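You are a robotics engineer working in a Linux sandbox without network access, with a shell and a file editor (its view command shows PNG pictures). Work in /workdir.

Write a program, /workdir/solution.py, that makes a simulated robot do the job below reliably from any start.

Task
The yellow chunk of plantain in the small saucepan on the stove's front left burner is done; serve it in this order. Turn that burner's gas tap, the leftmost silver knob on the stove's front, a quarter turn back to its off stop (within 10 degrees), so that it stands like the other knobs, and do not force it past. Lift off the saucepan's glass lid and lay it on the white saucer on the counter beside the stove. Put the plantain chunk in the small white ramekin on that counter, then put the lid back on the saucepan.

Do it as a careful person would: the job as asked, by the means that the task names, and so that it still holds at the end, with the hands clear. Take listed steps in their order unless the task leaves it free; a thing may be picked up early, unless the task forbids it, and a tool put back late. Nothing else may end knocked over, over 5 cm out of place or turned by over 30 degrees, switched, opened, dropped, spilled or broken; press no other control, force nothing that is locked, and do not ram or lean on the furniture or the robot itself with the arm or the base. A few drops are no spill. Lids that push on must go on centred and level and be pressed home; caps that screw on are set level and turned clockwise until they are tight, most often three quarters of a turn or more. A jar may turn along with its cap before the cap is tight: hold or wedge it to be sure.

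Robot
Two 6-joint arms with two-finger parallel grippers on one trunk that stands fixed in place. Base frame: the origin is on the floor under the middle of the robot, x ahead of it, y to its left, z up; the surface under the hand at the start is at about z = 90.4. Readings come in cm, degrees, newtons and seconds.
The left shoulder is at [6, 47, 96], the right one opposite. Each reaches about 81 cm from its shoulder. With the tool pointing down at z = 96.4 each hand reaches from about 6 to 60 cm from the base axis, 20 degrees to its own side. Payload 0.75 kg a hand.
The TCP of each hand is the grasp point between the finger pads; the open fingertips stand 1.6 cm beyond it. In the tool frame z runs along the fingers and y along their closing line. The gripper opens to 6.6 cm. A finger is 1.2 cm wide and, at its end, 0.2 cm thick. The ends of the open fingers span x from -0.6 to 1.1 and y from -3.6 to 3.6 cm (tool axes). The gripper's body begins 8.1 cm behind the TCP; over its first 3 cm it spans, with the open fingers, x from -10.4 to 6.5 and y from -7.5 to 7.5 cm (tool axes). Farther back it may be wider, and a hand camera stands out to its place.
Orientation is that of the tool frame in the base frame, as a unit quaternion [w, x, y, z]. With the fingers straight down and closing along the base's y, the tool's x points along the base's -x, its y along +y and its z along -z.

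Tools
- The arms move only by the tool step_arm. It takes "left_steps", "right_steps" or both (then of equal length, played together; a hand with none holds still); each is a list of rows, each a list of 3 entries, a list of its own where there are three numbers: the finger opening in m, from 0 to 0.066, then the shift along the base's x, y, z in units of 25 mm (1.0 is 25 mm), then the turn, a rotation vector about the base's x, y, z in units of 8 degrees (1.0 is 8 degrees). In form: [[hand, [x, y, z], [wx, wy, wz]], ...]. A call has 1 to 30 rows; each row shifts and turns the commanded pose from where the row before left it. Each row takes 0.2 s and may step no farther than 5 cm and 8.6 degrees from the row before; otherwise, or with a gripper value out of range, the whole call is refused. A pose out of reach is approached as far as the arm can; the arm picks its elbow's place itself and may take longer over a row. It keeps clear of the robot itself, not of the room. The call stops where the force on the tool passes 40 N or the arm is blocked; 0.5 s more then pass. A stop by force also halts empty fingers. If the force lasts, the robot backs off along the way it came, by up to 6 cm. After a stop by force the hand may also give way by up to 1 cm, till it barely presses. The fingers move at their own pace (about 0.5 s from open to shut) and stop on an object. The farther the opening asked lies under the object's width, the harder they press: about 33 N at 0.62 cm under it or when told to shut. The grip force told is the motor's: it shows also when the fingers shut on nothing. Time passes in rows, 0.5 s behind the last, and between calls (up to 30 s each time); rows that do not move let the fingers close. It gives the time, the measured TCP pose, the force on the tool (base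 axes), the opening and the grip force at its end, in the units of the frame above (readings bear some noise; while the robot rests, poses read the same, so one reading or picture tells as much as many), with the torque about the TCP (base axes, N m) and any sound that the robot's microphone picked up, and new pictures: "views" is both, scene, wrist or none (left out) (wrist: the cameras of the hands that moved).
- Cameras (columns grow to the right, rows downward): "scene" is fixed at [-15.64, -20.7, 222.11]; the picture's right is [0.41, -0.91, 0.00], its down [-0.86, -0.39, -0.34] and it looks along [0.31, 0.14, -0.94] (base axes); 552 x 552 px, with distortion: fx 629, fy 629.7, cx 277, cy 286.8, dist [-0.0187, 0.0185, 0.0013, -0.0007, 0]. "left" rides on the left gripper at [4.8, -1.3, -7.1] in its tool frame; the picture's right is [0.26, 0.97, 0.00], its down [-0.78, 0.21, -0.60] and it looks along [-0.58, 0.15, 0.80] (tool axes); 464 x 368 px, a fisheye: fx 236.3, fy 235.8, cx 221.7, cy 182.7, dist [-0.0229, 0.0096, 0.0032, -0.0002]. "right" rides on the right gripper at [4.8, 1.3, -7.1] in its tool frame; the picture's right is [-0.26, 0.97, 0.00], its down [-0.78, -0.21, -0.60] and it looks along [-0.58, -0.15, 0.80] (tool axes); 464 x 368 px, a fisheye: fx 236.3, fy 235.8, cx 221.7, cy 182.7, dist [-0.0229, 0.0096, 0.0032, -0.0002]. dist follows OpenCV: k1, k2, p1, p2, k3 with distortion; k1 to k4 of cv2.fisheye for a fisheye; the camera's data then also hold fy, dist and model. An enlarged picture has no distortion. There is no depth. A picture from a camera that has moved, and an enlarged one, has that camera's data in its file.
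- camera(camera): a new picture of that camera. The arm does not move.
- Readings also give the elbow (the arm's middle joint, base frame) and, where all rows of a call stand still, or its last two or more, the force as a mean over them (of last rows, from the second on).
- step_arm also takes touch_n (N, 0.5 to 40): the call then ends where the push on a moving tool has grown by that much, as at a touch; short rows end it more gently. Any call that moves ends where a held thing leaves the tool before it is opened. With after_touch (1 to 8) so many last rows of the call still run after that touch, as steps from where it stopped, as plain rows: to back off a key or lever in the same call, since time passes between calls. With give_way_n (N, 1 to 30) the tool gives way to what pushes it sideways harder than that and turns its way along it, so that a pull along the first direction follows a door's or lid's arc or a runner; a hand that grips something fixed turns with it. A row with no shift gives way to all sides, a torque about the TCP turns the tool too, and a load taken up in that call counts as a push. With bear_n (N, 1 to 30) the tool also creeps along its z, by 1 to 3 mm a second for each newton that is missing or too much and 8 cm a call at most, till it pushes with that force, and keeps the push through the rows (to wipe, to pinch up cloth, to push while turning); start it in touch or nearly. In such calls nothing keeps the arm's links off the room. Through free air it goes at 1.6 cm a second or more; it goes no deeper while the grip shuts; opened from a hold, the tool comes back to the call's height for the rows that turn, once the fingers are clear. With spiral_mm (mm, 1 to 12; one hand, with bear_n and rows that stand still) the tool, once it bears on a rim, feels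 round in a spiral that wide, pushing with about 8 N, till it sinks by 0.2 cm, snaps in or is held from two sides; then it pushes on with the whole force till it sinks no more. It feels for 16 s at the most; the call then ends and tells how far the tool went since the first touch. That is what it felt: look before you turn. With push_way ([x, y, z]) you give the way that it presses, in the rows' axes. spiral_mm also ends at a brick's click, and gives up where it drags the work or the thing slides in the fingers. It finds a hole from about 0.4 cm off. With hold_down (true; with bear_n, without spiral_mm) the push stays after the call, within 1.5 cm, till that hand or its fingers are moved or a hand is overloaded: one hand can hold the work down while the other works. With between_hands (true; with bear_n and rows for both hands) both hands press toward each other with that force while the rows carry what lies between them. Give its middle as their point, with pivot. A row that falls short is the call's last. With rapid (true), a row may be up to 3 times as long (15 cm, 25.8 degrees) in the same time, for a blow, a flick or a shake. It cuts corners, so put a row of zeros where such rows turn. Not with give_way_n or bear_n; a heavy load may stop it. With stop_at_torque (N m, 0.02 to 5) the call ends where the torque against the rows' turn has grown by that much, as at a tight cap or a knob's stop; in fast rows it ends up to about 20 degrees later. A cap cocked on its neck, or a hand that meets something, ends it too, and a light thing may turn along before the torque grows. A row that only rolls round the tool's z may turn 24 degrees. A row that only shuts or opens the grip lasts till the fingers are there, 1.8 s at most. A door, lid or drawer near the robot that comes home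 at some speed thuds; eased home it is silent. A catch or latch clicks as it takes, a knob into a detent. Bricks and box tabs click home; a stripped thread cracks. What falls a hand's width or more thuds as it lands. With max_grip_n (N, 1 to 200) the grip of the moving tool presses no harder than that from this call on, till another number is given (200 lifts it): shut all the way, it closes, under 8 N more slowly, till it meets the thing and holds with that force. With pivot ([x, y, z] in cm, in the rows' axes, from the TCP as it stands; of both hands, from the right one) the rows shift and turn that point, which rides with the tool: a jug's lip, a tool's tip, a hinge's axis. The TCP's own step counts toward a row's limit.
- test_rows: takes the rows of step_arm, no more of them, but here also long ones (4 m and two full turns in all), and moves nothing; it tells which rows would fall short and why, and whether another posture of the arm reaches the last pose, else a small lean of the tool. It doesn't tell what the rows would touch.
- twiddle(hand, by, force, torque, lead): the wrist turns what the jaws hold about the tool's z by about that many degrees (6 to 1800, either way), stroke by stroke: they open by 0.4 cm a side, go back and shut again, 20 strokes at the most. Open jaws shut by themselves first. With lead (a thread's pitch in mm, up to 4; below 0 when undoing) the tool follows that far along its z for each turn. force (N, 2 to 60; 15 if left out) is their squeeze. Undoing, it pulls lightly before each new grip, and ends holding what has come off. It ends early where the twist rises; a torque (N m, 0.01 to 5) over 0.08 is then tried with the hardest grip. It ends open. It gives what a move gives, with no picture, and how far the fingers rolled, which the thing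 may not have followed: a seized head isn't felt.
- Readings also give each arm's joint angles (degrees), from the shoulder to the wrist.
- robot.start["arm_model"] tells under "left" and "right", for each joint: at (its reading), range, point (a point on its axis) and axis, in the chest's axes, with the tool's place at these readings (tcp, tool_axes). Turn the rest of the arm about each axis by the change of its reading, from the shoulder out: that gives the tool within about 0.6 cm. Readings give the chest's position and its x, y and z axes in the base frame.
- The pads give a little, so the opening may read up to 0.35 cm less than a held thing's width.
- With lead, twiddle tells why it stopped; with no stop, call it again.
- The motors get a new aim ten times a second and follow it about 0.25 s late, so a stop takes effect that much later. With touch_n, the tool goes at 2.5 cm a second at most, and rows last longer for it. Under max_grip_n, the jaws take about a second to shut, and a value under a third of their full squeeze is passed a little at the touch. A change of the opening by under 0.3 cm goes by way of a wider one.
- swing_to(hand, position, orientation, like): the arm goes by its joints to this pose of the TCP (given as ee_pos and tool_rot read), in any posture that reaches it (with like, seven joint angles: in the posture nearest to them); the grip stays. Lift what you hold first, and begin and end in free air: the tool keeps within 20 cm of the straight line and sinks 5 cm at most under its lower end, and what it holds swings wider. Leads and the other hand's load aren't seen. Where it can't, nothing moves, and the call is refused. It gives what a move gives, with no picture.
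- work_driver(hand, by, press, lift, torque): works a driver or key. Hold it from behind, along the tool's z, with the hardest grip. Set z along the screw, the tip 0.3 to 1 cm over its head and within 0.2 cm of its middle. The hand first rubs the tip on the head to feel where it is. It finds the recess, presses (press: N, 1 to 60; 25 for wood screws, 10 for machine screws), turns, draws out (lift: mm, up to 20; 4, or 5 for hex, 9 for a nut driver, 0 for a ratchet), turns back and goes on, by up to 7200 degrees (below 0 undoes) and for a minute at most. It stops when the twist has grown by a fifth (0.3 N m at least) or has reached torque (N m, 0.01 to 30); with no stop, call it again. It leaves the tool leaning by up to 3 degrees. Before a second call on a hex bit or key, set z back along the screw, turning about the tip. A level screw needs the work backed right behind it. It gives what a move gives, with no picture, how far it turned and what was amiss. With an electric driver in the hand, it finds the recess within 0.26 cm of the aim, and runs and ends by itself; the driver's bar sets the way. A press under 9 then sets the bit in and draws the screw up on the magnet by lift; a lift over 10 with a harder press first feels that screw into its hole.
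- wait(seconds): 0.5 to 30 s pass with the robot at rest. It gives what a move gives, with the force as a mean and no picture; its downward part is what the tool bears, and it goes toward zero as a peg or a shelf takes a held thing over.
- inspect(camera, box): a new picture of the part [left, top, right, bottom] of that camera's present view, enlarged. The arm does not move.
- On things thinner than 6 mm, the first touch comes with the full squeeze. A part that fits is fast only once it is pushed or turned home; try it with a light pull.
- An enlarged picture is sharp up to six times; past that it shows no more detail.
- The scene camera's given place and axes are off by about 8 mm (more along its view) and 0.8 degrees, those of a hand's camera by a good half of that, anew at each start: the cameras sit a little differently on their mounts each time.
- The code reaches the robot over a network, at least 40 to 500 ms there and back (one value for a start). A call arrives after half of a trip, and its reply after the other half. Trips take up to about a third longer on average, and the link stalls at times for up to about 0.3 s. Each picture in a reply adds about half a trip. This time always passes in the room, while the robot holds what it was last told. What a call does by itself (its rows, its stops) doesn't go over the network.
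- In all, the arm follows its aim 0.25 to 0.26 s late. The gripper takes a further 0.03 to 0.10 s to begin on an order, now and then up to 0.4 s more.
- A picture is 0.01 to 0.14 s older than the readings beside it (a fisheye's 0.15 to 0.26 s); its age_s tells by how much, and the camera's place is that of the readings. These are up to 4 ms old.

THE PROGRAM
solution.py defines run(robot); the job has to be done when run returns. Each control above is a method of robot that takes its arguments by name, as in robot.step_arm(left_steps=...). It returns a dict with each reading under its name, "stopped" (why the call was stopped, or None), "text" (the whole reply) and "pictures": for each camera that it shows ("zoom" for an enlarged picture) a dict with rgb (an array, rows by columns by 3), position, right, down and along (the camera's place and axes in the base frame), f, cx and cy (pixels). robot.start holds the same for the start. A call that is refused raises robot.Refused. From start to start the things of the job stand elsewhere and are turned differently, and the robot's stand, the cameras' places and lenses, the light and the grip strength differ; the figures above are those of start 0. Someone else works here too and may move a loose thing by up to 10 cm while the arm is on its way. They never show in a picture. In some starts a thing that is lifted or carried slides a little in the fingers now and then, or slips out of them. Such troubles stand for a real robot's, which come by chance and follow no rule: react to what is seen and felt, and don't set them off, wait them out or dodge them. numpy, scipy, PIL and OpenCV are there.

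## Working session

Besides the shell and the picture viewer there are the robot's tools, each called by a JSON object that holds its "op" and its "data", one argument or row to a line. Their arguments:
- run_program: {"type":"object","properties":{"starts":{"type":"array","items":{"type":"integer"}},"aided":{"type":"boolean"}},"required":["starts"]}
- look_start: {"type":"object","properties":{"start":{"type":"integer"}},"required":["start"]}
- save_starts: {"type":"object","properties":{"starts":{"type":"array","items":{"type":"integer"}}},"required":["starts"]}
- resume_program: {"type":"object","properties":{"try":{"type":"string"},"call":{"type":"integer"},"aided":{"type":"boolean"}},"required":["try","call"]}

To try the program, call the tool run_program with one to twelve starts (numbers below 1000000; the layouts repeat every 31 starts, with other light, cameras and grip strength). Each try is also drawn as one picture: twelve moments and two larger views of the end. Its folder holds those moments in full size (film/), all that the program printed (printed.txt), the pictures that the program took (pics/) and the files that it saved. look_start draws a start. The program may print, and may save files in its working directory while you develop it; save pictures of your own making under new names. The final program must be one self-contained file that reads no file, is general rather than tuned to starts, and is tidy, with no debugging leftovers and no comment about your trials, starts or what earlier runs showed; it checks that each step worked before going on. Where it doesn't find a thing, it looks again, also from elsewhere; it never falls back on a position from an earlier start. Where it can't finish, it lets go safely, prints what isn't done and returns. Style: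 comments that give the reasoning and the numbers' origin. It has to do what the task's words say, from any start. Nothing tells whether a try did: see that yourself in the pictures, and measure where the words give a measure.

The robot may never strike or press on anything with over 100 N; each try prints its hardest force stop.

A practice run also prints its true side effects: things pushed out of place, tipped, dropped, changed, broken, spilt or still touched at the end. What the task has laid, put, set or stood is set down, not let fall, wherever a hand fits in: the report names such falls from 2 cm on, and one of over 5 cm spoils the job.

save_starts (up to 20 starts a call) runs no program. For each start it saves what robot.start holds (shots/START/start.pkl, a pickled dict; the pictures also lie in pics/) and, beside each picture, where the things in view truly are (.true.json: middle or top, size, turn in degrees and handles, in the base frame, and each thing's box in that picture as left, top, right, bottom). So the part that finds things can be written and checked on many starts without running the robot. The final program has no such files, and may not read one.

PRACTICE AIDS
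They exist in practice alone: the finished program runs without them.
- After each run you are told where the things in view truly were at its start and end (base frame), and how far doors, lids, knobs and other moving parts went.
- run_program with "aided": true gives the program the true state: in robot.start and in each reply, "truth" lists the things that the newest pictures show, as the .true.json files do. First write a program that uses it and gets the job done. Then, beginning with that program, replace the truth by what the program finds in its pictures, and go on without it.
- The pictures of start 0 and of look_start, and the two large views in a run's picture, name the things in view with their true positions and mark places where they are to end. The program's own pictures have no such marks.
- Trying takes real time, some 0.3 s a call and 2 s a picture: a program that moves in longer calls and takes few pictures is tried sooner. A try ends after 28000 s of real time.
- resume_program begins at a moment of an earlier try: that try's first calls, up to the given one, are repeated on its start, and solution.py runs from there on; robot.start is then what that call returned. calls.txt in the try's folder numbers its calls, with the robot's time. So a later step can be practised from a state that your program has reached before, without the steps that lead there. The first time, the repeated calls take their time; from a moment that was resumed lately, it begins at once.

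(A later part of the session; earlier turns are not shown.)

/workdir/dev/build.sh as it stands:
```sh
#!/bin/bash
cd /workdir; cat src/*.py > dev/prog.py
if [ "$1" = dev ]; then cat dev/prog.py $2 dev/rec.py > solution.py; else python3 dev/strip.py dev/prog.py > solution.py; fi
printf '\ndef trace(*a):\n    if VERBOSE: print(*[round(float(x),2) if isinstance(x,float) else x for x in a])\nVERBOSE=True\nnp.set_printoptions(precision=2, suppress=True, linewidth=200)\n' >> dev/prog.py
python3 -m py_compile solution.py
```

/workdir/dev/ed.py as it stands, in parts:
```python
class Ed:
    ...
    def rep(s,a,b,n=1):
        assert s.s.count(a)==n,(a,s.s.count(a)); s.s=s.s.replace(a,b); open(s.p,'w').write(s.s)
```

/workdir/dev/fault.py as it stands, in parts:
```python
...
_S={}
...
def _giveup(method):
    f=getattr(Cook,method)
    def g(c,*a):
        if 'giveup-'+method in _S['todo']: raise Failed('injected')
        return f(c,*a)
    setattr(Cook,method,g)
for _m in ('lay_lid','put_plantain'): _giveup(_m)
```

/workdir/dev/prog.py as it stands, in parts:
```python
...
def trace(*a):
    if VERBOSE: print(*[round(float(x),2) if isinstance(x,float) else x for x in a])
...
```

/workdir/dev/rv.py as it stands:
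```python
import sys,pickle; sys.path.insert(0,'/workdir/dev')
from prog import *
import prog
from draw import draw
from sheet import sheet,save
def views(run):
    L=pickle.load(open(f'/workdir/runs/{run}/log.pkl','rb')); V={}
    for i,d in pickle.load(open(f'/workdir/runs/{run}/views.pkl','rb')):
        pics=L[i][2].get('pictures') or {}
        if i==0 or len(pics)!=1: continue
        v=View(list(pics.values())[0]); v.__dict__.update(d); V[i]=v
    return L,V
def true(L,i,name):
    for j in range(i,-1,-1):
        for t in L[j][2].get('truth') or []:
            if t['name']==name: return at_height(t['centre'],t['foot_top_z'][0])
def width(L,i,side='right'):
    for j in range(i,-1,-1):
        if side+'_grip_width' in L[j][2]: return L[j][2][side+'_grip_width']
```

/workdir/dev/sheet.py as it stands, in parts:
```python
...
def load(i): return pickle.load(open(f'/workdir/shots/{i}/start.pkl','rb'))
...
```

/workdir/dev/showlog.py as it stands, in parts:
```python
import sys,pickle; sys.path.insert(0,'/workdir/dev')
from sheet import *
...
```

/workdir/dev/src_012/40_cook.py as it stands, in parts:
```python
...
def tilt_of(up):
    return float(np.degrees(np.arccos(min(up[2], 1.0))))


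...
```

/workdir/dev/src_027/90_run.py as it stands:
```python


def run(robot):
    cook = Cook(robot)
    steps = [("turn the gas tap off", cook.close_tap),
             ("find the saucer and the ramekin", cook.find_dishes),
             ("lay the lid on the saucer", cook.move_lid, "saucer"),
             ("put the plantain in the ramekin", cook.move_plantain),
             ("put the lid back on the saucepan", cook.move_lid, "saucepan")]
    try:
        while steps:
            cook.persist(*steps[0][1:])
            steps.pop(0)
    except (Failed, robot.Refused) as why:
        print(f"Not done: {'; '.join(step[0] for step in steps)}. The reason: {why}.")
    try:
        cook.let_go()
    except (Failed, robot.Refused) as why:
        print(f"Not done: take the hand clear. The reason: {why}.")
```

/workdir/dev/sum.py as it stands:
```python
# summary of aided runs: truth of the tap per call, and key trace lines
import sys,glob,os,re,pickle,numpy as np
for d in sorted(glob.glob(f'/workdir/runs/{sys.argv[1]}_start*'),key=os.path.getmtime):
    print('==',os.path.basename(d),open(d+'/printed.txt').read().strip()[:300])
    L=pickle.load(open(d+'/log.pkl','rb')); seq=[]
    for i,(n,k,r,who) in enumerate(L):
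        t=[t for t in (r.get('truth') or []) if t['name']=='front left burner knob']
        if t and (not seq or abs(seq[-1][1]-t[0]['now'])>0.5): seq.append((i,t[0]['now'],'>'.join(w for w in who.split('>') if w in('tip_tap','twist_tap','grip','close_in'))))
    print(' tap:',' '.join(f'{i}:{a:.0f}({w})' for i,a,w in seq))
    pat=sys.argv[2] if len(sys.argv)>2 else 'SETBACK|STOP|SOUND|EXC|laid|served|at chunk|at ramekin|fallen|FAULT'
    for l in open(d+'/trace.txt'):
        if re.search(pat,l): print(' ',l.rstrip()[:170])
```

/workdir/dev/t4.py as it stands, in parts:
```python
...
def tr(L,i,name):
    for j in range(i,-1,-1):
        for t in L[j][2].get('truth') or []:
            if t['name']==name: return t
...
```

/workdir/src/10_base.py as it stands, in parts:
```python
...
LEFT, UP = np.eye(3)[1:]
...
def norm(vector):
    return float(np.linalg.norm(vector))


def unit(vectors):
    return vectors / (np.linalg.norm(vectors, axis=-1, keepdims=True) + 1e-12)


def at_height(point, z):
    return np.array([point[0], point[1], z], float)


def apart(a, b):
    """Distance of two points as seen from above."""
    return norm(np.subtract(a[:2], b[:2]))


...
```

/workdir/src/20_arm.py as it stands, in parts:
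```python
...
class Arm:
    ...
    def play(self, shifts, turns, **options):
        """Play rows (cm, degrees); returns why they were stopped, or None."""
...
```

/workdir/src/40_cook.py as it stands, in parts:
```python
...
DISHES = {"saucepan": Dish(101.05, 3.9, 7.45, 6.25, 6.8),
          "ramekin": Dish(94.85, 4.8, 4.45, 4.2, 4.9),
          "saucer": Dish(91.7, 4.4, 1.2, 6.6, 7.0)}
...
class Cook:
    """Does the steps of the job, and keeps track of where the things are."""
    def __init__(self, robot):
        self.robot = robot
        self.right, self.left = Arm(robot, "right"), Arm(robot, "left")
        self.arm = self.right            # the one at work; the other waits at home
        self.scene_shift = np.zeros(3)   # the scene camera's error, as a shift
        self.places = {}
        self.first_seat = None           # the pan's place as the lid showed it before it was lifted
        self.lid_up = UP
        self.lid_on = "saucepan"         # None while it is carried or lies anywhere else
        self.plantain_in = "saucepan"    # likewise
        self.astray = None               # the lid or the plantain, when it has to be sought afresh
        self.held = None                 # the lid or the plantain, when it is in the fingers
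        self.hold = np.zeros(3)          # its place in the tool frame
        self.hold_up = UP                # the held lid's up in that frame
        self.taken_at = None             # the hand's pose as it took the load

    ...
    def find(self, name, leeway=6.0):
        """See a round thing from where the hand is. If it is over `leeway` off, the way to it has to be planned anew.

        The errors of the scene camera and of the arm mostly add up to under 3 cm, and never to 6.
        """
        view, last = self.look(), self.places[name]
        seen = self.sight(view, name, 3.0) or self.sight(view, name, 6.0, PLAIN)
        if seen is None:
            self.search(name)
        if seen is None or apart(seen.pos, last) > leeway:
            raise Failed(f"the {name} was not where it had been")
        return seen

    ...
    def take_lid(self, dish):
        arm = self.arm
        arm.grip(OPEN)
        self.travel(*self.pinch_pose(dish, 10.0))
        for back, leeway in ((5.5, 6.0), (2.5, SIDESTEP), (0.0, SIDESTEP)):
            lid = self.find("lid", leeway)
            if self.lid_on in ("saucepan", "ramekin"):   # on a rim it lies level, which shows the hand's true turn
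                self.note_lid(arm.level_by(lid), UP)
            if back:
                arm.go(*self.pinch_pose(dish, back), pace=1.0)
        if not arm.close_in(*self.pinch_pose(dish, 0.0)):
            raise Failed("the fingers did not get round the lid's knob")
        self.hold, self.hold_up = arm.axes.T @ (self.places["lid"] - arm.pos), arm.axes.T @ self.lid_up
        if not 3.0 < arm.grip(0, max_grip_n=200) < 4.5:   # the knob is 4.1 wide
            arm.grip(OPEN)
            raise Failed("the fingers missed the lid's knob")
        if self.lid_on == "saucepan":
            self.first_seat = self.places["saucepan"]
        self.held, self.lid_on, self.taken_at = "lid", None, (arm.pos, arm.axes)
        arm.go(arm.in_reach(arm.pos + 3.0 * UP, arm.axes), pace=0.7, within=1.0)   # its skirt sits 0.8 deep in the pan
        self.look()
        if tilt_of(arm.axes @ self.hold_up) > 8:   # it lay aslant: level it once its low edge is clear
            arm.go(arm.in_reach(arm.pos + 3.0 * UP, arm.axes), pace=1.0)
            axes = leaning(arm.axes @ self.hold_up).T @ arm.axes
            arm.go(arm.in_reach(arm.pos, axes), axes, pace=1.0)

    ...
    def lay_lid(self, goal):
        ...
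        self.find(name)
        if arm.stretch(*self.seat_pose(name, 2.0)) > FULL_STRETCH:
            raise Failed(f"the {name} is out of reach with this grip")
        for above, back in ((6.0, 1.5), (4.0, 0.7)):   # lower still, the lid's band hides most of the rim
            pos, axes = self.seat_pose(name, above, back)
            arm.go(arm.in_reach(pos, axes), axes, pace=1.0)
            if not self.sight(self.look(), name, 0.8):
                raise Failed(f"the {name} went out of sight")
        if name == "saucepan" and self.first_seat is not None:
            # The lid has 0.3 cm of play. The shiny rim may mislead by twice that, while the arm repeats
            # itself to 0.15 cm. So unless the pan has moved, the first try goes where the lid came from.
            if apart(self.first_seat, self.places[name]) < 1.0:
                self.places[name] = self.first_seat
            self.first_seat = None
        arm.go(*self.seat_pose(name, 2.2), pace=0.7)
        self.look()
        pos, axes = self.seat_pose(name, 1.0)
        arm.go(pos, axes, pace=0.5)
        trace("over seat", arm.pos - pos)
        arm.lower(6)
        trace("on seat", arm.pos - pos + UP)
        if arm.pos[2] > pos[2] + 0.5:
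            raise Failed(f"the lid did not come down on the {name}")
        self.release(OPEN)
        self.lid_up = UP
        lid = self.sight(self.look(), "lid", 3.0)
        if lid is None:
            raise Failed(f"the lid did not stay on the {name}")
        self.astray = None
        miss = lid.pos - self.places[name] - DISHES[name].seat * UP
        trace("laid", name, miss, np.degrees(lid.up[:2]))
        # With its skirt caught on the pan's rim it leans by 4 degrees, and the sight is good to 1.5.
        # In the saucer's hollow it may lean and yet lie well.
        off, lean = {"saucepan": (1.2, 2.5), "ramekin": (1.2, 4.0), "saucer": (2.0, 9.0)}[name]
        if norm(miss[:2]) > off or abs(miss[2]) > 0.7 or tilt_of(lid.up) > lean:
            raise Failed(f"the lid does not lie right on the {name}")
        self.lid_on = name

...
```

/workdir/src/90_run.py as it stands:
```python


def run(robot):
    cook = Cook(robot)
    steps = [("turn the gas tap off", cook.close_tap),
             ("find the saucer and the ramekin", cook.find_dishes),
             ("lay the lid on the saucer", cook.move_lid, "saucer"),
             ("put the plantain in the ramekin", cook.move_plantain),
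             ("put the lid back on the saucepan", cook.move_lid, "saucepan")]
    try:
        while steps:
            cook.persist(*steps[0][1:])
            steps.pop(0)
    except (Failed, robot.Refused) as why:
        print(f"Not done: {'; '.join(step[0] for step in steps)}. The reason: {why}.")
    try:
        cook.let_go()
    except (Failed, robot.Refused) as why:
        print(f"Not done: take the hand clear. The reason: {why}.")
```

```bash
cd /workdir; python3 dev/sum.py 031 'SETBACK|STOP|SOUND|EXC|fallen' | grep -v "tap:" | tr '\n' ' ' | cut -c1-700; echo; tail -16 runs/031_start146/trace.txt | cut -c1-150; cd dev; cat > t26.py <<'EOF'
# final seat of the lid on the pan: truth against what the program saw
from t4 import *
import glob,os
rows=[]
for d in sorted(sum([glob.glob(f'/workdir/runs/{p}_start*') for p in sys.argv[1:]],[])):
    L=pickle.load(open(d+'/log.pkl','rb')); t0=tr(L,0,'saucepan lid'); T=open(d+'/trace.txt').read()
    for m in re.finditer(r'#\d+ over seat \[(.*?)\]\n#(\d+) on seat \[(.*?)\]\n(?:.*\n)*?#(\d+) laid (\w+) \[(.*?)\] \[(.*?)\]',T):
        if m[5]!='saucepan': continue
        i=int(m[2]); t=tr(L,int(m[4]),'saucepan lid'); c=np.array(t0['centre'])
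        rows.append((t['foot_top_z'][1],os.path.basename(d),'over',np.array(tr(L,i-1,'saucepan lid')['centre'])-c,'on',np.array(tr(L,i,'saucepan lid')['centre'])-c,'end',np.array(t['centre'])-c,t['foot_top_z'],t.get('tilt'),'saw',m[6],'|',m[7]))
rows.sort(key=lambda r:-norm(r[7]))
for r in rows[:8]: print(*r[1:])
print(len(rows), t.keys())
O=np.array([r[3][:2] for r in rows]); print('over: mean',O.mean(0),'sd',O.std(0)); O=np.array([r[5][:2] for r in rows]); print('on: mean',O.mean(0),'sd',O.std(0))
EOF
python3 t26.py 027 028 029 030 031
```

```text
== 031_start145  == 031_start141  == 031_start150  == 031_start148  == 031_start139  == 031_start147  == 031_start140  == 031_start142  == 031_start149  == 031_start146  == 031_start143  == 031_start144  

#184 plan right saucepan [(45, 'right'), (inf, 'left')]
#192 sight lid 3.00 [47.55  7.16 99.75] lean [0.27 0.08] 0.52 moved [-0.09  0.3  -0.04]
#194 sight lid 3.00 [47.41  7.26 99.74] lean [ 0.12 -0.08] 0.50 moved [-0.18  0.09 -0.04]
#196 sight lid 3.00 [47.32  7.32 99.7 ] lean [-0.08  0.1 ] 0.47 moved [-0.09  0.07 -0.04]
#201 held [-0.2  -0.03 -0.24] lean [0.57 0.27] 0.35 3.83
#207 held [ 0.03 -0.05 -0.35] lean [-3.68 -0.83] 0.36 3.79
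#207 sight saucepan 3.00 [ 53.49 -20.61 101.03] lean [-0.8   0.57] 0.46 moved [-0.17  0.43  0.  ]
#209 held [ 0.06 -0.05 -0.37] lean [-1.98 -1.11] 0.35 3.79
#209 sight saucepan 0.80 [ 53.47 -20.54 101.09] lean [-0.52  0.73] 0.44 moved [-0.02  0.07  0.06]
#211 held [ 0.07 -0.01 -0.39] lean [0.27 0.39] 0.33 3.79
#211 sight saucepan 0.80 [ 53.6  -20.55 100.94] lean [-0.32  0.26] 0.43 moved [ 0.12  0.03 -0.12]
#213 held [ 0.06  0.   -0.38] lean [-0.47  0.04] 0.39 3.79
#214 over seat [-0.    0.04 -0.23]
#215 on seat [-0.1   0.18  0.09]
#220 sight lid 3.00 [ 53.23 -20.67 105.12] lean [ 1.64 -0.07] 0.39 moved [-0.09 -0.41  0.05]
#220 laid saucepan [-0.19 -0.24  0.14] [ 1.64 -0.07]
031_start146 over [-0.1  0.   0.9] on [-0.4  0.   0.2] end [-0.4  0.   0.2] [100.1, 106.4] 3 saw -0.19 -0.24  0.14 |  1.64 -0.07
027_start120 over [ 0.  -0.3  0.8] on [ 0.2 -0.3  0.1] end [ 0.2 -0.3  0.1] [100.2, 106.0] 1 saw 0.11 0.16 0.08 | -0.51  0.81
029_start184 over [-0.1  0.2  1. ] on [-0.1  0.3  0.1] end [-0.1  0.3  0.1] [100.2, 105.9] 1 saw -0.1   0.24  0.06 | -0.29 -0.08
031_start139 over [0.  0.3 0.9] on [0.  0.3 0.2] end [-0.1  0.3  0.1] [100.2, 105.9] 1 saw -0.04 -0.18  0.27 | -0.17  0.04
029_start131 over [-0.2  0.2  1. ] on [-0.2  0.2  0.2] end [-0.2  0.2  0.1] [100.2, 105.9] 1 saw -0.19  0.29  0.06 | -0.28 -0.56
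031_start142 over [0.1 0.  0.9] on [0.2 0.1 0. ] end [0.2 0.1 0. ] [100.3, 105.8] 0 saw 0.11 0.11 0.1  | -0.31  0.21
028_start133 over [ 0.1 -0.2  1.1] on [ 0.1 -0.2  0.1] end [ 0.1 -0.2  0. ] [100.3, 105.8] 0 saw  0.05 -0.06  0.01 | -0.65 -0.18
027_start116 over [-0.2  0.   1.1] on [-0.2  0.   0.3] end [-0.2  0.   0. ] [100.3, 105.8] 0 saw -0.36 -0.14  0.08 | 0.27 0.49
43 dict_keys(['name', 'centre', 'size', 'yaw', 'tilt', 'foot_top_z', 'handles'])
over: mean [-0.02  0.02] sd [0.07 0.09]
on: mean [-0.02  0.02] sd [0.1 0.1]
```

```bash
cd /workdir; python3 - <<'EOF'
import sys; sys.path.insert(0,'/workdir/dev')
from ed import Ed
e=Ed('src/40_cook.py')
e.rep('''        self.first_seat = None           # the pan's place as the lid showed it before it was lifted
''','''        self.pan_by_lid = None           # the pan's place as the lid showed it before it was lifted
''')
e.rep('''        if self.lid_on == "saucepan":
            self.first_seat = self.places["saucepan"]
''','''        if apart(self.places["lid"], self.places["saucepan"]) < 1.5:
            # A lid that is caught on the rim lies 0.4 cm or more off the pan's middle, and leans toward it.
            inward = 0.45 * min(tilt_of(self.lid_up) / 1.5, 1.0) * unit(at_height(self.lid_up, 0))
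            self.pan_by_lid = self.places["lid"] + inward - DISHES["saucepan"].seat * UP
''')
e.rep('''        if name == "saucepan" and self.first_seat is not None:
            # The lid has 0.3 cm of play. The shiny rim may mislead by twice that, while the arm repeats
            # itself to 0.15 cm. So unless the pan has moved, the first try goes where the lid came from.
            if apart(self.first_seat, self.places[name]) < 1.0:
                self.places[name] = self.first_seat
            self.first_seat = None
''','''        if name == "saucepan" and self.pan_by_lid is not None:
            # The lid has 0.3 cm of play. The shiny rim may mislead by twice that, while the arm repeats
            # itself to 0.15 cm. So unless the pan has moved, the lid's own former place is the better guide.
            if apart(self.pan_by_lid, self.places[name]) < 1.0:
                self.places[name] = self.pan_by_lid
            self.pan_by_lid = None
''')
e.rep('''        # With its skirt caught on the pan's rim it leans by 4 degrees, and the sight is good to 1.5.
''','''        # With its skirt caught on the pan's rim it leans by 3 degrees or more; seated, it shows under 1.
''')
e.rep('"saucepan": (1.2, 2.5)','"saucepan": (1.2, 1.5)')
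s=open('/workdir/dev/mkfault.py').read()
s=s.replace("for _m in ('lay_lid','put_plantain'): _giveup(_m)\n","""for _m in ('lay_lid','put_plantain'): _giveup(_m)
_sp=Cook.seat_pose
def _fseat(c,name,above,back=0.0):
    todo=_S['todo']
    if todo and todo[0].startswith('seat/') and name=='saucepan' and above==2.2:
        _,dx,dy=todo.pop(0).split('/'); c.places[name]=c.places[name]+[float(dx),float(dy),0]; trace('FAULT seat',dx,dy)
    return _sp(c,name,above,back)
Cook.seat_pose=_fseat
""")
open('/workdir/dev/mkfault.py','w').write(s)
EOF
grep -c first_seat src/*; cd dev; python3 mkfault.py 167:seat/-0.5/0 170:seat/0/0.6 181:seat/0.55/-0.55 179:seat/0/-0.48; cd ..; dev/build.sh dev dev/fault.py
```

```text
src/10_base.py:0
src/15_shapes.py:0
src/20_arm.py:0
src/30_tap.py:0
src/40_cook.py:0
src/90_run.py:0
```

{"op": "run_program", "data": {
  "starts": [167,170,181,179],
  "aided": true
}}

```text
start 167: the program ran to its end; ended at 176 s after 121 calls; force stops 0; side effects: none; picture: runs/032_start167/film.png
truly, at the start (base frame, cm): front left burner knob middle [28.1, -37.4, 85.4], turned to 90.0 degrees (shut 0.0, open 160.0); saucepan lid middle [43.5, -40.8, 103.0], turned -90.0 degrees; saucer middle [56.3, -7.4, 90.9], turned 100.0 degrees; fried plantain chunk middle [43.5, -40.8, 95.3], turned -90.0 degrees; ramekin middle [39.2, -8.5, 92.5], turned -120.0 degrees; saucepan middle [41.1, -46.7, 97.5], turned -112.0 degrees; spark button middle [28.5, -31.0, 85.1], slid to -0.0 (shut 0.0, open 0.4); back left burner knob middle [28.1, -44.9, 85.4], turned to 0.0 degrees (shut 0.0, open 160.0); oven knob middle [28.1, -55.0, 85.4], turned to 0.0 degrees (shut 0.0, open 210.0); tall pot lid middle [68.5, -41.8, 108.0], turned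 -90.0 degrees
truly, at the end (base frame, cm): front left burner knob middle [28.1, -37.4, 85.4], turned to 90.0 degrees (shut 0.0, open 160.0); saucepan lid middle [43.2, -40.7, 103.1], turned -90.0 degrees; saucer middle [56.4, -7.5, 90.9], turned 100.0 degrees; fried plantain chunk middle [39.4, -8.3, 92.1], turned -50.0 degrees; ramekin middle [39.2, -8.5, 92.5], turned -120.0 degrees; saucepan middle [41.1, -46.7, 97.5], turned -112.0 degrees; spark button middle [28.5, -31.0, 85.1], slid to -0.0 (shut 0.0, open 0.4); back left burner knob middle [28.1, -44.9, 85.4], turned to 0.0 degrees (shut 0.0, open 160.0); oven knob middle [28.1, -55.0, 85.4], turned to 0.0 degrees (shut 0.0, open 210.0); tall pot lid middle [68.5, -41.8, 108.0], turned -90.0 degrees
truly, parts that move: front left burner knob turns from 0 (shut) to 160 (open) degrees: 90 at the start, 90 to 90 on the way, 90 at the end; spark button slides from 0 (shut) to 4 (open) mm: -0 at the start, -0 to -0 on the way, -0 at the end; back left burner knob turns from 0 (shut) to 160 (open) degrees: 0 at the start, 0 to 0 on the way, 0 at the end; oven knob turns from 0 (shut) to 210 (open) degrees: 0 at the start, 0 to 0 on the way, 0 at the end; back right burner knob turns from 0 (shut) to 160 (open) degrees: 0 at the start, 0 to 0 on the way, 0 at the end; gas valve turns from 0 (shut) to 90 (open) degrees: -0 at the start, -0 to -0 on the way, -0 at the end; front right burner knob turns from 0 (shut) to 160 (open) degrees: 0 at the start, 0 to 0 on the way, 0 at the end; oven door turns from 0 (shut) to 88 (open) degrees: -0 at the start, -0 to -0 on the way, -0 at the end

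start 170: the program ran to its end; ended at 214 s after 156 calls; force stops 0; side effects: none; picture: runs/032_start170/film.png
truly, at the start (base frame, cm): front left burner knob middle [33.1, -32.4, 85.4], turned to 90.0 degrees (shut 0.0, open 160.0); saucepan lid middle [48.5, -35.8, 103.0], turned -90.0 degrees; saucer middle [57.1, -6.1, 90.9], turned 66.0 degrees; fried plantain chunk middle [48.5, -35.8, 95.3], turned -90.0 degrees; ramekin middle [40.2, -7.5, 92.5], turned -67.0 degrees; saucepan middle [46.1, -41.7, 97.5], turned -112.0 degrees; back left burner knob middle [33.1, -39.9, 85.4], turned to 0.0 degrees (shut 0.0, open 160.0); spark button middle [33.5, -26.0, 85.1], slid to -0.0 (shut 0.0, open 0.4); oven knob middle [33.1, -50.0, 85.4], turned to 0.0 degrees (shut 0.0, open 210.0); gas valve middle [25.0, -75.8, 116.8], turned to -0.0 degrees (shut 0.0, open 90.0); back right burner knob middle [33.1, -59.8, 85.4], turned to 0.0 degrees (shut 0.0, open 160.0)
truly, at the end (base frame, cm): front left burner knob middle [33.1, -32.4, 85.4], turned to 90.0 degrees (shut 0.0, open 160.0); saucepan lid middle [48.3, -35.6, 103.2], turned -89.0 degrees; saucer middle [57.1, -6.1, 90.9], turned 65.0 degrees; fried plantain chunk middle [40.5, -7.5, 92.1], turned -55.0 degrees; ramekin middle [40.2, -7.5, 92.5], turned -67.0 degrees; saucepan middle [46.1, -41.6, 97.5], turned -112.0 degrees; back left burner knob middle [33.1, -39.9, 85.4], turned to 0.0 degrees (shut 0.0, open 160.0); spark button middle [33.5, -26.0, 85.1], slid to -0.0 (shut 0.0, open 0.4); oven knob middle [33.1, -50.0, 85.4], turned to 0.0 degrees (shut 0.0, open 210.0); gas valve middle [25.0, -75.8, 116.8], turned to -0.0 degrees (shut 0.0, open 90.0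)
truly, parts that move: front left burner knob turns from 0 (shut) to 160 (open) degrees: 90 at the start, 90 to 90 on the way, 90 at the end; back left burner knob turns from 0 (shut) to 160 (open) degrees: 0 at the start, 0 to 0 on the way, 0 at the end; spark button slides from 0 (shut) to 4 (open) mm: -0 at the start, -0 to -0 on the way, -0 at the end; oven knob turns from 0 (shut) to 210 (open) degrees: 0 at the start, 0 to 0 on the way, 0 at the end; gas valve turns from 0 (shut) to 90 (open) degrees: -0 at the start, -0 to -0 on the way, -0 at the end; back right burner knob turns from 0 (shut) to 160 (open) degrees: 0 at the start, 0 to 0 on the way, 0 at the end; front right burner knob turns from 0 (shut) to 160 (open) degrees: 0 at the start, 0 to 0 on the way, 0 at the end; oven door turns from 0 (shut) to 88 (open) degrees: -0 at the start, -0 to -0 on the way, -0 at the end

start 181: the program ran to its end; ended at 199 s after 150 calls; force stops 0; side effects: none; picture: runs/032_start181/film.png
truly, at the start (base frame, cm): front left burner knob middle [33.1, -37.4, 85.4], turned to 90.0 degrees (shut 0.0, open 160.0); saucepan lid middle [48.5, -40.8, 103.0], turned -90.0 degrees; saucer middle [62.2, -15.9, 90.9], turned 140.0 degrees; fried plantain chunk middle [48.5, -40.8, 95.3], turned -90.0 degrees; ramekin middle [44.0, -4.5, 92.5], turned 152.0 degrees; saucepan middle [46.1, -46.7, 97.5], turned -112.0 degrees; spark button middle [33.5, -31.0, 85.1], slid to -0.0 (shut 0.0, open 0.4); back left burner knob middle [33.1, -44.9, 85.4], turned to 0.0 degrees (shut 0.0, open 160.0); oven knob middle [33.1, -55.0, 85.4], turned to 0.0 degrees (shut 0.0, open 210.0)
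truly, at the end (base frame, cm): front left burner knob middle [33.1, -37.4, 85.4], turned to 90.0 degrees (shut 0.0, open 160.0); saucepan lid middle [48.4, -41.1, 103.1], turned -91.0 degrees; saucer middle [62.3, -15.8, 90.9], turned 140.0 degrees; fried plantain chunk middle [44.3, -3.8, 92.1], turned -50.0 degrees; ramekin middle [43.9, -4.4, 92.5], turned 154.0 degrees; saucepan middle [46.1, -46.7, 97.5], turned -112.0 degrees; spark button middle [33.5, -31.0, 85.1], slid to -0.0 (shut 0.0, open 0.4); back left burner knob middle [33.1, -44.9, 85.4], turned to 0.0 degrees (shut 0.0, open 160.0); oven knob middle [33.1, -55.0, 85.4], turned to 0.0 degrees (shut 0.0, open 210.0)
truly, parts that move: front left burner knob turns from 0 (shut) to 160 (open) degrees: 90 at the start, 90 to 90 on the way, 90 at the end; spark button slides from 0 (shut) to 4 (open) mm: -0 at the start, -0 to -0 on the way, -0 at the end; back left burner knob turns from 0 (shut) to 160 (open) degrees: 0 at the start, 0 to 0 on the way, 0 at the end; oven knob turns from 0 (shut) to 210 (open) degrees: 0 at the start, 0 to 0 on the way, 0 at the end; back right burner knob turns from 0 (shut) to 160 (open) degrees: 0 at the start, 0 to 0 on the way, 0 at the end; front right burner knob turns from 0 (shut) to 160 (open) degrees: 0 at the start, 0 to 0 on the way, 0 at the end; gas valve turns from 0 (shut) to 90 (open) degrees: -0 at the start, -0 to -0 on the way, -0 at the end; oven door turns from 0 (shut) to 88 (open) degrees: -0 at the start, -0 to -0 on the way, -0 at the end

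start 179: the program ran to its end; ended at 179 s after 119 calls; force stops 0; side effects: none; picture: runs/032_start179/film.png
truly, at the start (base frame, cm): front left burner knob middle [33.1, -32.4, 85.4], turned to 90.0 degrees (shut 0.0, open 160.0); saucepan lid middle [48.5, -35.8, 103.0], turned -90.0 degrees; saucer middle [61.9, -11.1, 90.9], turned -128.0 degrees; fried plantain chunk middle [48.5, -35.8, 95.3], turned -90.0 degrees; ramekin middle [42.9, -7.3, 92.5], turned -57.0 degrees; saucepan middle [46.1, -41.7, 97.5], turned -112.0 degrees; back left burner knob middle [33.1, -39.9, 85.4], turned to 0.0 degrees (shut 0.0, open 160.0); oven knob middle [33.1, -50.0, 85.4], turned to 0.0 degrees (shut 0.0, open 210.0); gas valve middle [25.0, -75.8, 116.8], turned to -0.0 degrees (shut 0.0, open 90.0); spark button middle [33.5, -26.0, 85.1], slid to -0.0 (shut 0.0, open 0.4); back right burner knob middle [33.1, -59.8, 85.4], turned to 0.0 degrees (shut 0.0, open 160.0); stew pot lid middle [52.5, -64.0, 104.3], turned -90.0 degrees; stew pot middle [52.5, -64.0, 97.7], turned -30.0 degrees; front right burner knob middle [33.1, -67.6, 85.4], turned to 0.0 degrees (shut 0.0, open 160.0)
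truly, at the end (base frame, cm): front left burner knob middle [33.1, -32.4, 85.4], turned to 90.0 degrees (shut 0.0, open 160.0); saucepan lid middle [48.5, -36.1, 103.0], turned -88.0 degrees; saucer middle [62.0, -11.2, 90.9], turned -128.0 degrees; fried plantain chunk middle [42.9, -7.1, 92.1], turned -55.0 degrees; ramekin middle [42.9, -7.3, 92.5], turned -57.0 degrees; saucepan middle [46.1, -41.7, 97.5], turned -112.0 degrees; back left burner knob middle [33.1, -39.9, 85.4], turned to 0.0 degrees (shut 0.0, open 160.0); oven knob middle [33.1, -50.0, 85.4], turned to 0.0 degrees (shut 0.0, open 210.0); gas valve middle [25.0, -75.8, 116.8], turned to -0.0 degrees (shut 0.0, open 90.0); spark button middle [33.5, -26.0, 85.1], slid to -0.0 (shut 0.0, open 0.4); stew pot lid middle [52.5, -64.0, 104.3], turned -90.0 degrees; back right burner knob middle [33.1, -59.8, 85.4], turned to 0.0 degrees (shut 0.0, open 160.0); stew pot middle [52.5, -64.0, 97.7], turned -30.0 degrees; front right burner knob middle [33.1, -67.6, 85.4], turned to 0.0 degrees (shut 0.0, open 160.0)
truly, parts that move: front left burner knob turns from 0 (shut) to 160 (open) degrees: 90 at the start, 90 to 90 on the way, 90 at the end; back left burner knob turns from 0 (shut) to 160 (open) degrees: 0 at the start, 0 to 0 on the way, 0 at the end; oven knob turns from 0 (shut) to 210 (open) degrees: 0 at the start, 0 to 0 on the way, 0 at the end; gas valve turns from 0 (shut) to 90 (open) degrees: -0 at the start, -0 to -0 on the way, -0 at the end; spark button slides from 0 (shut) to 4 (open) mm: -0 at the start, -0 to -0 on the way, -0 at the end; back right burner knob turns from 0 (shut) to 160 (open) degrees: 0 at the start, 0 to 0 on the way, 0 at the end; front right burner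 knob turns from 0 (shut) to 160 (open) degrees: 0 at the start, 0 to 0 on the way, 0 at the end; oven door turns from 0 (shut) to 88 (open) degrees: -0 at the start, -0 to -0 on the way, -0 at the end
```

```bash
cd /workdir; python3 dev/sum.py 032 'SETBACK|STOP|SOUND|EXC|FAULT |laid saucepan' | grep -v tap: | cut -c1-150; cd dev; python3 t26.py 032
```

```text
== 032_start167 
  #110 FAULT seat -0.5 0
  #119 laid saucepan [ 0.23 -0.11  0.14] [0.63 0.06]
== 032_start179 
  #108 FAULT seat 0 -0.48
  #117 laid saucepan [-0.09  0.21  0.04] [-0.16 -0.11]
== 032_start181 
  #110 FAULT seat 0.55 -0.55
  #119 laid saucepan [-0.36  0.29  0.37] [-4.14  2.9 ]
  #119 SETBACK the lid does not lie right on the saucepan
  #148 laid saucepan [-0.24  0.06  0.35] [ 0.29 -0.13]
== 032_start170 
  #118 FAULT seat 0 0.6
  #127 laid saucepan [ 0.1  -0.53  0.24] [-1.76 -3.28]
  #127 SETBACK the lid does not lie right on the saucepan
  #154 laid saucepan [ 0.14 -0.21  0.29] [0.64 0.28]
032_start181 over [ 0.6 -0.6  0.9] on [ 0.7 -0.5  0.6] end [ 0.5 -0.4  0.2] [99.7, 106.8] 5 saw -0.36  0.29  0.37 | -4.14  2.9 
032_start170 over [0.  0.8 1.1] on [0.2 0.7 0.6] end [0.1 0.5 0.2] [99.9, 106.5] 4 saw  0.1  -0.53  0.24 | -1.76 -3.28
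032_start170 over [-0.3  0.2  0.9] on [-0.2  0.2  0.2] end [-0.2  0.2  0.2] [100.1, 106.3] 2 saw  0.14 -0.21  0.29 | 0.64 0.28
032_start181 over [-0.1 -0.2  1.1] on [-0.1 -0.2  0.3] end [-0.1 -0.3  0.1] [100.2, 105.9] 1 saw -0.24  0.06  0.35 |  0.29 -0.13
032_start167 over [-0.5  0.   1.1] on [-0.5  0.   0.4] end [-0.3  0.1  0.1] [100.2, 106.0] 1 saw  0.23 -0.11  0.14 | 0.63 0.06
032_start179 over [-0.1 -0.4  1.1] on [ 0.  -0.4  0.3] end [ 0.  -0.3  0. ] [100.3, 105.8] 0 saw -0.09  0.21  0.04 | -0.16 -0.11
6 dict_keys(['name', 'centre', 'size', 'yaw', 'tilt', 'foot_top_z', 'handles'])
over: mean [-0.07 -0.03] sd [0.34 0.45]
on: mean [ 0.02 -0.03] sd [0.37 0.4 ]
```

```bash
cd /workdir; python3 - <<'EOF'
import sys; sys.path.insert(0,'/workdir/dev')
from ed import Ed
e=Ed('src/40_cook.py')
e.rep("mostly add up to under 3 cm, and never to 6.","mostly add up to under 3 cm; twice that is allowed for.")
import glob
for p in sorted(glob.glob('/workdir/src/*.py')):
    s=open(p).read().strip('\n')+'\n'
    open(p,'w').write(s if p.endswith('90_run.py') else s+'\n\n')
EOF
dev/build.sh; awk 'length>120{print FILENAME":"FNR": "length}' solution.py; grep -n -i -E "trace|truth|open\(|pickle|FAULT" solution.py | grep -v -i default; grep -c '' solution.py; md5sum solution.py; cp solution.py dev/final_a.py
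```

```text
1311
15a0407b8fd44806704d67328b3718a5  solution.py
```

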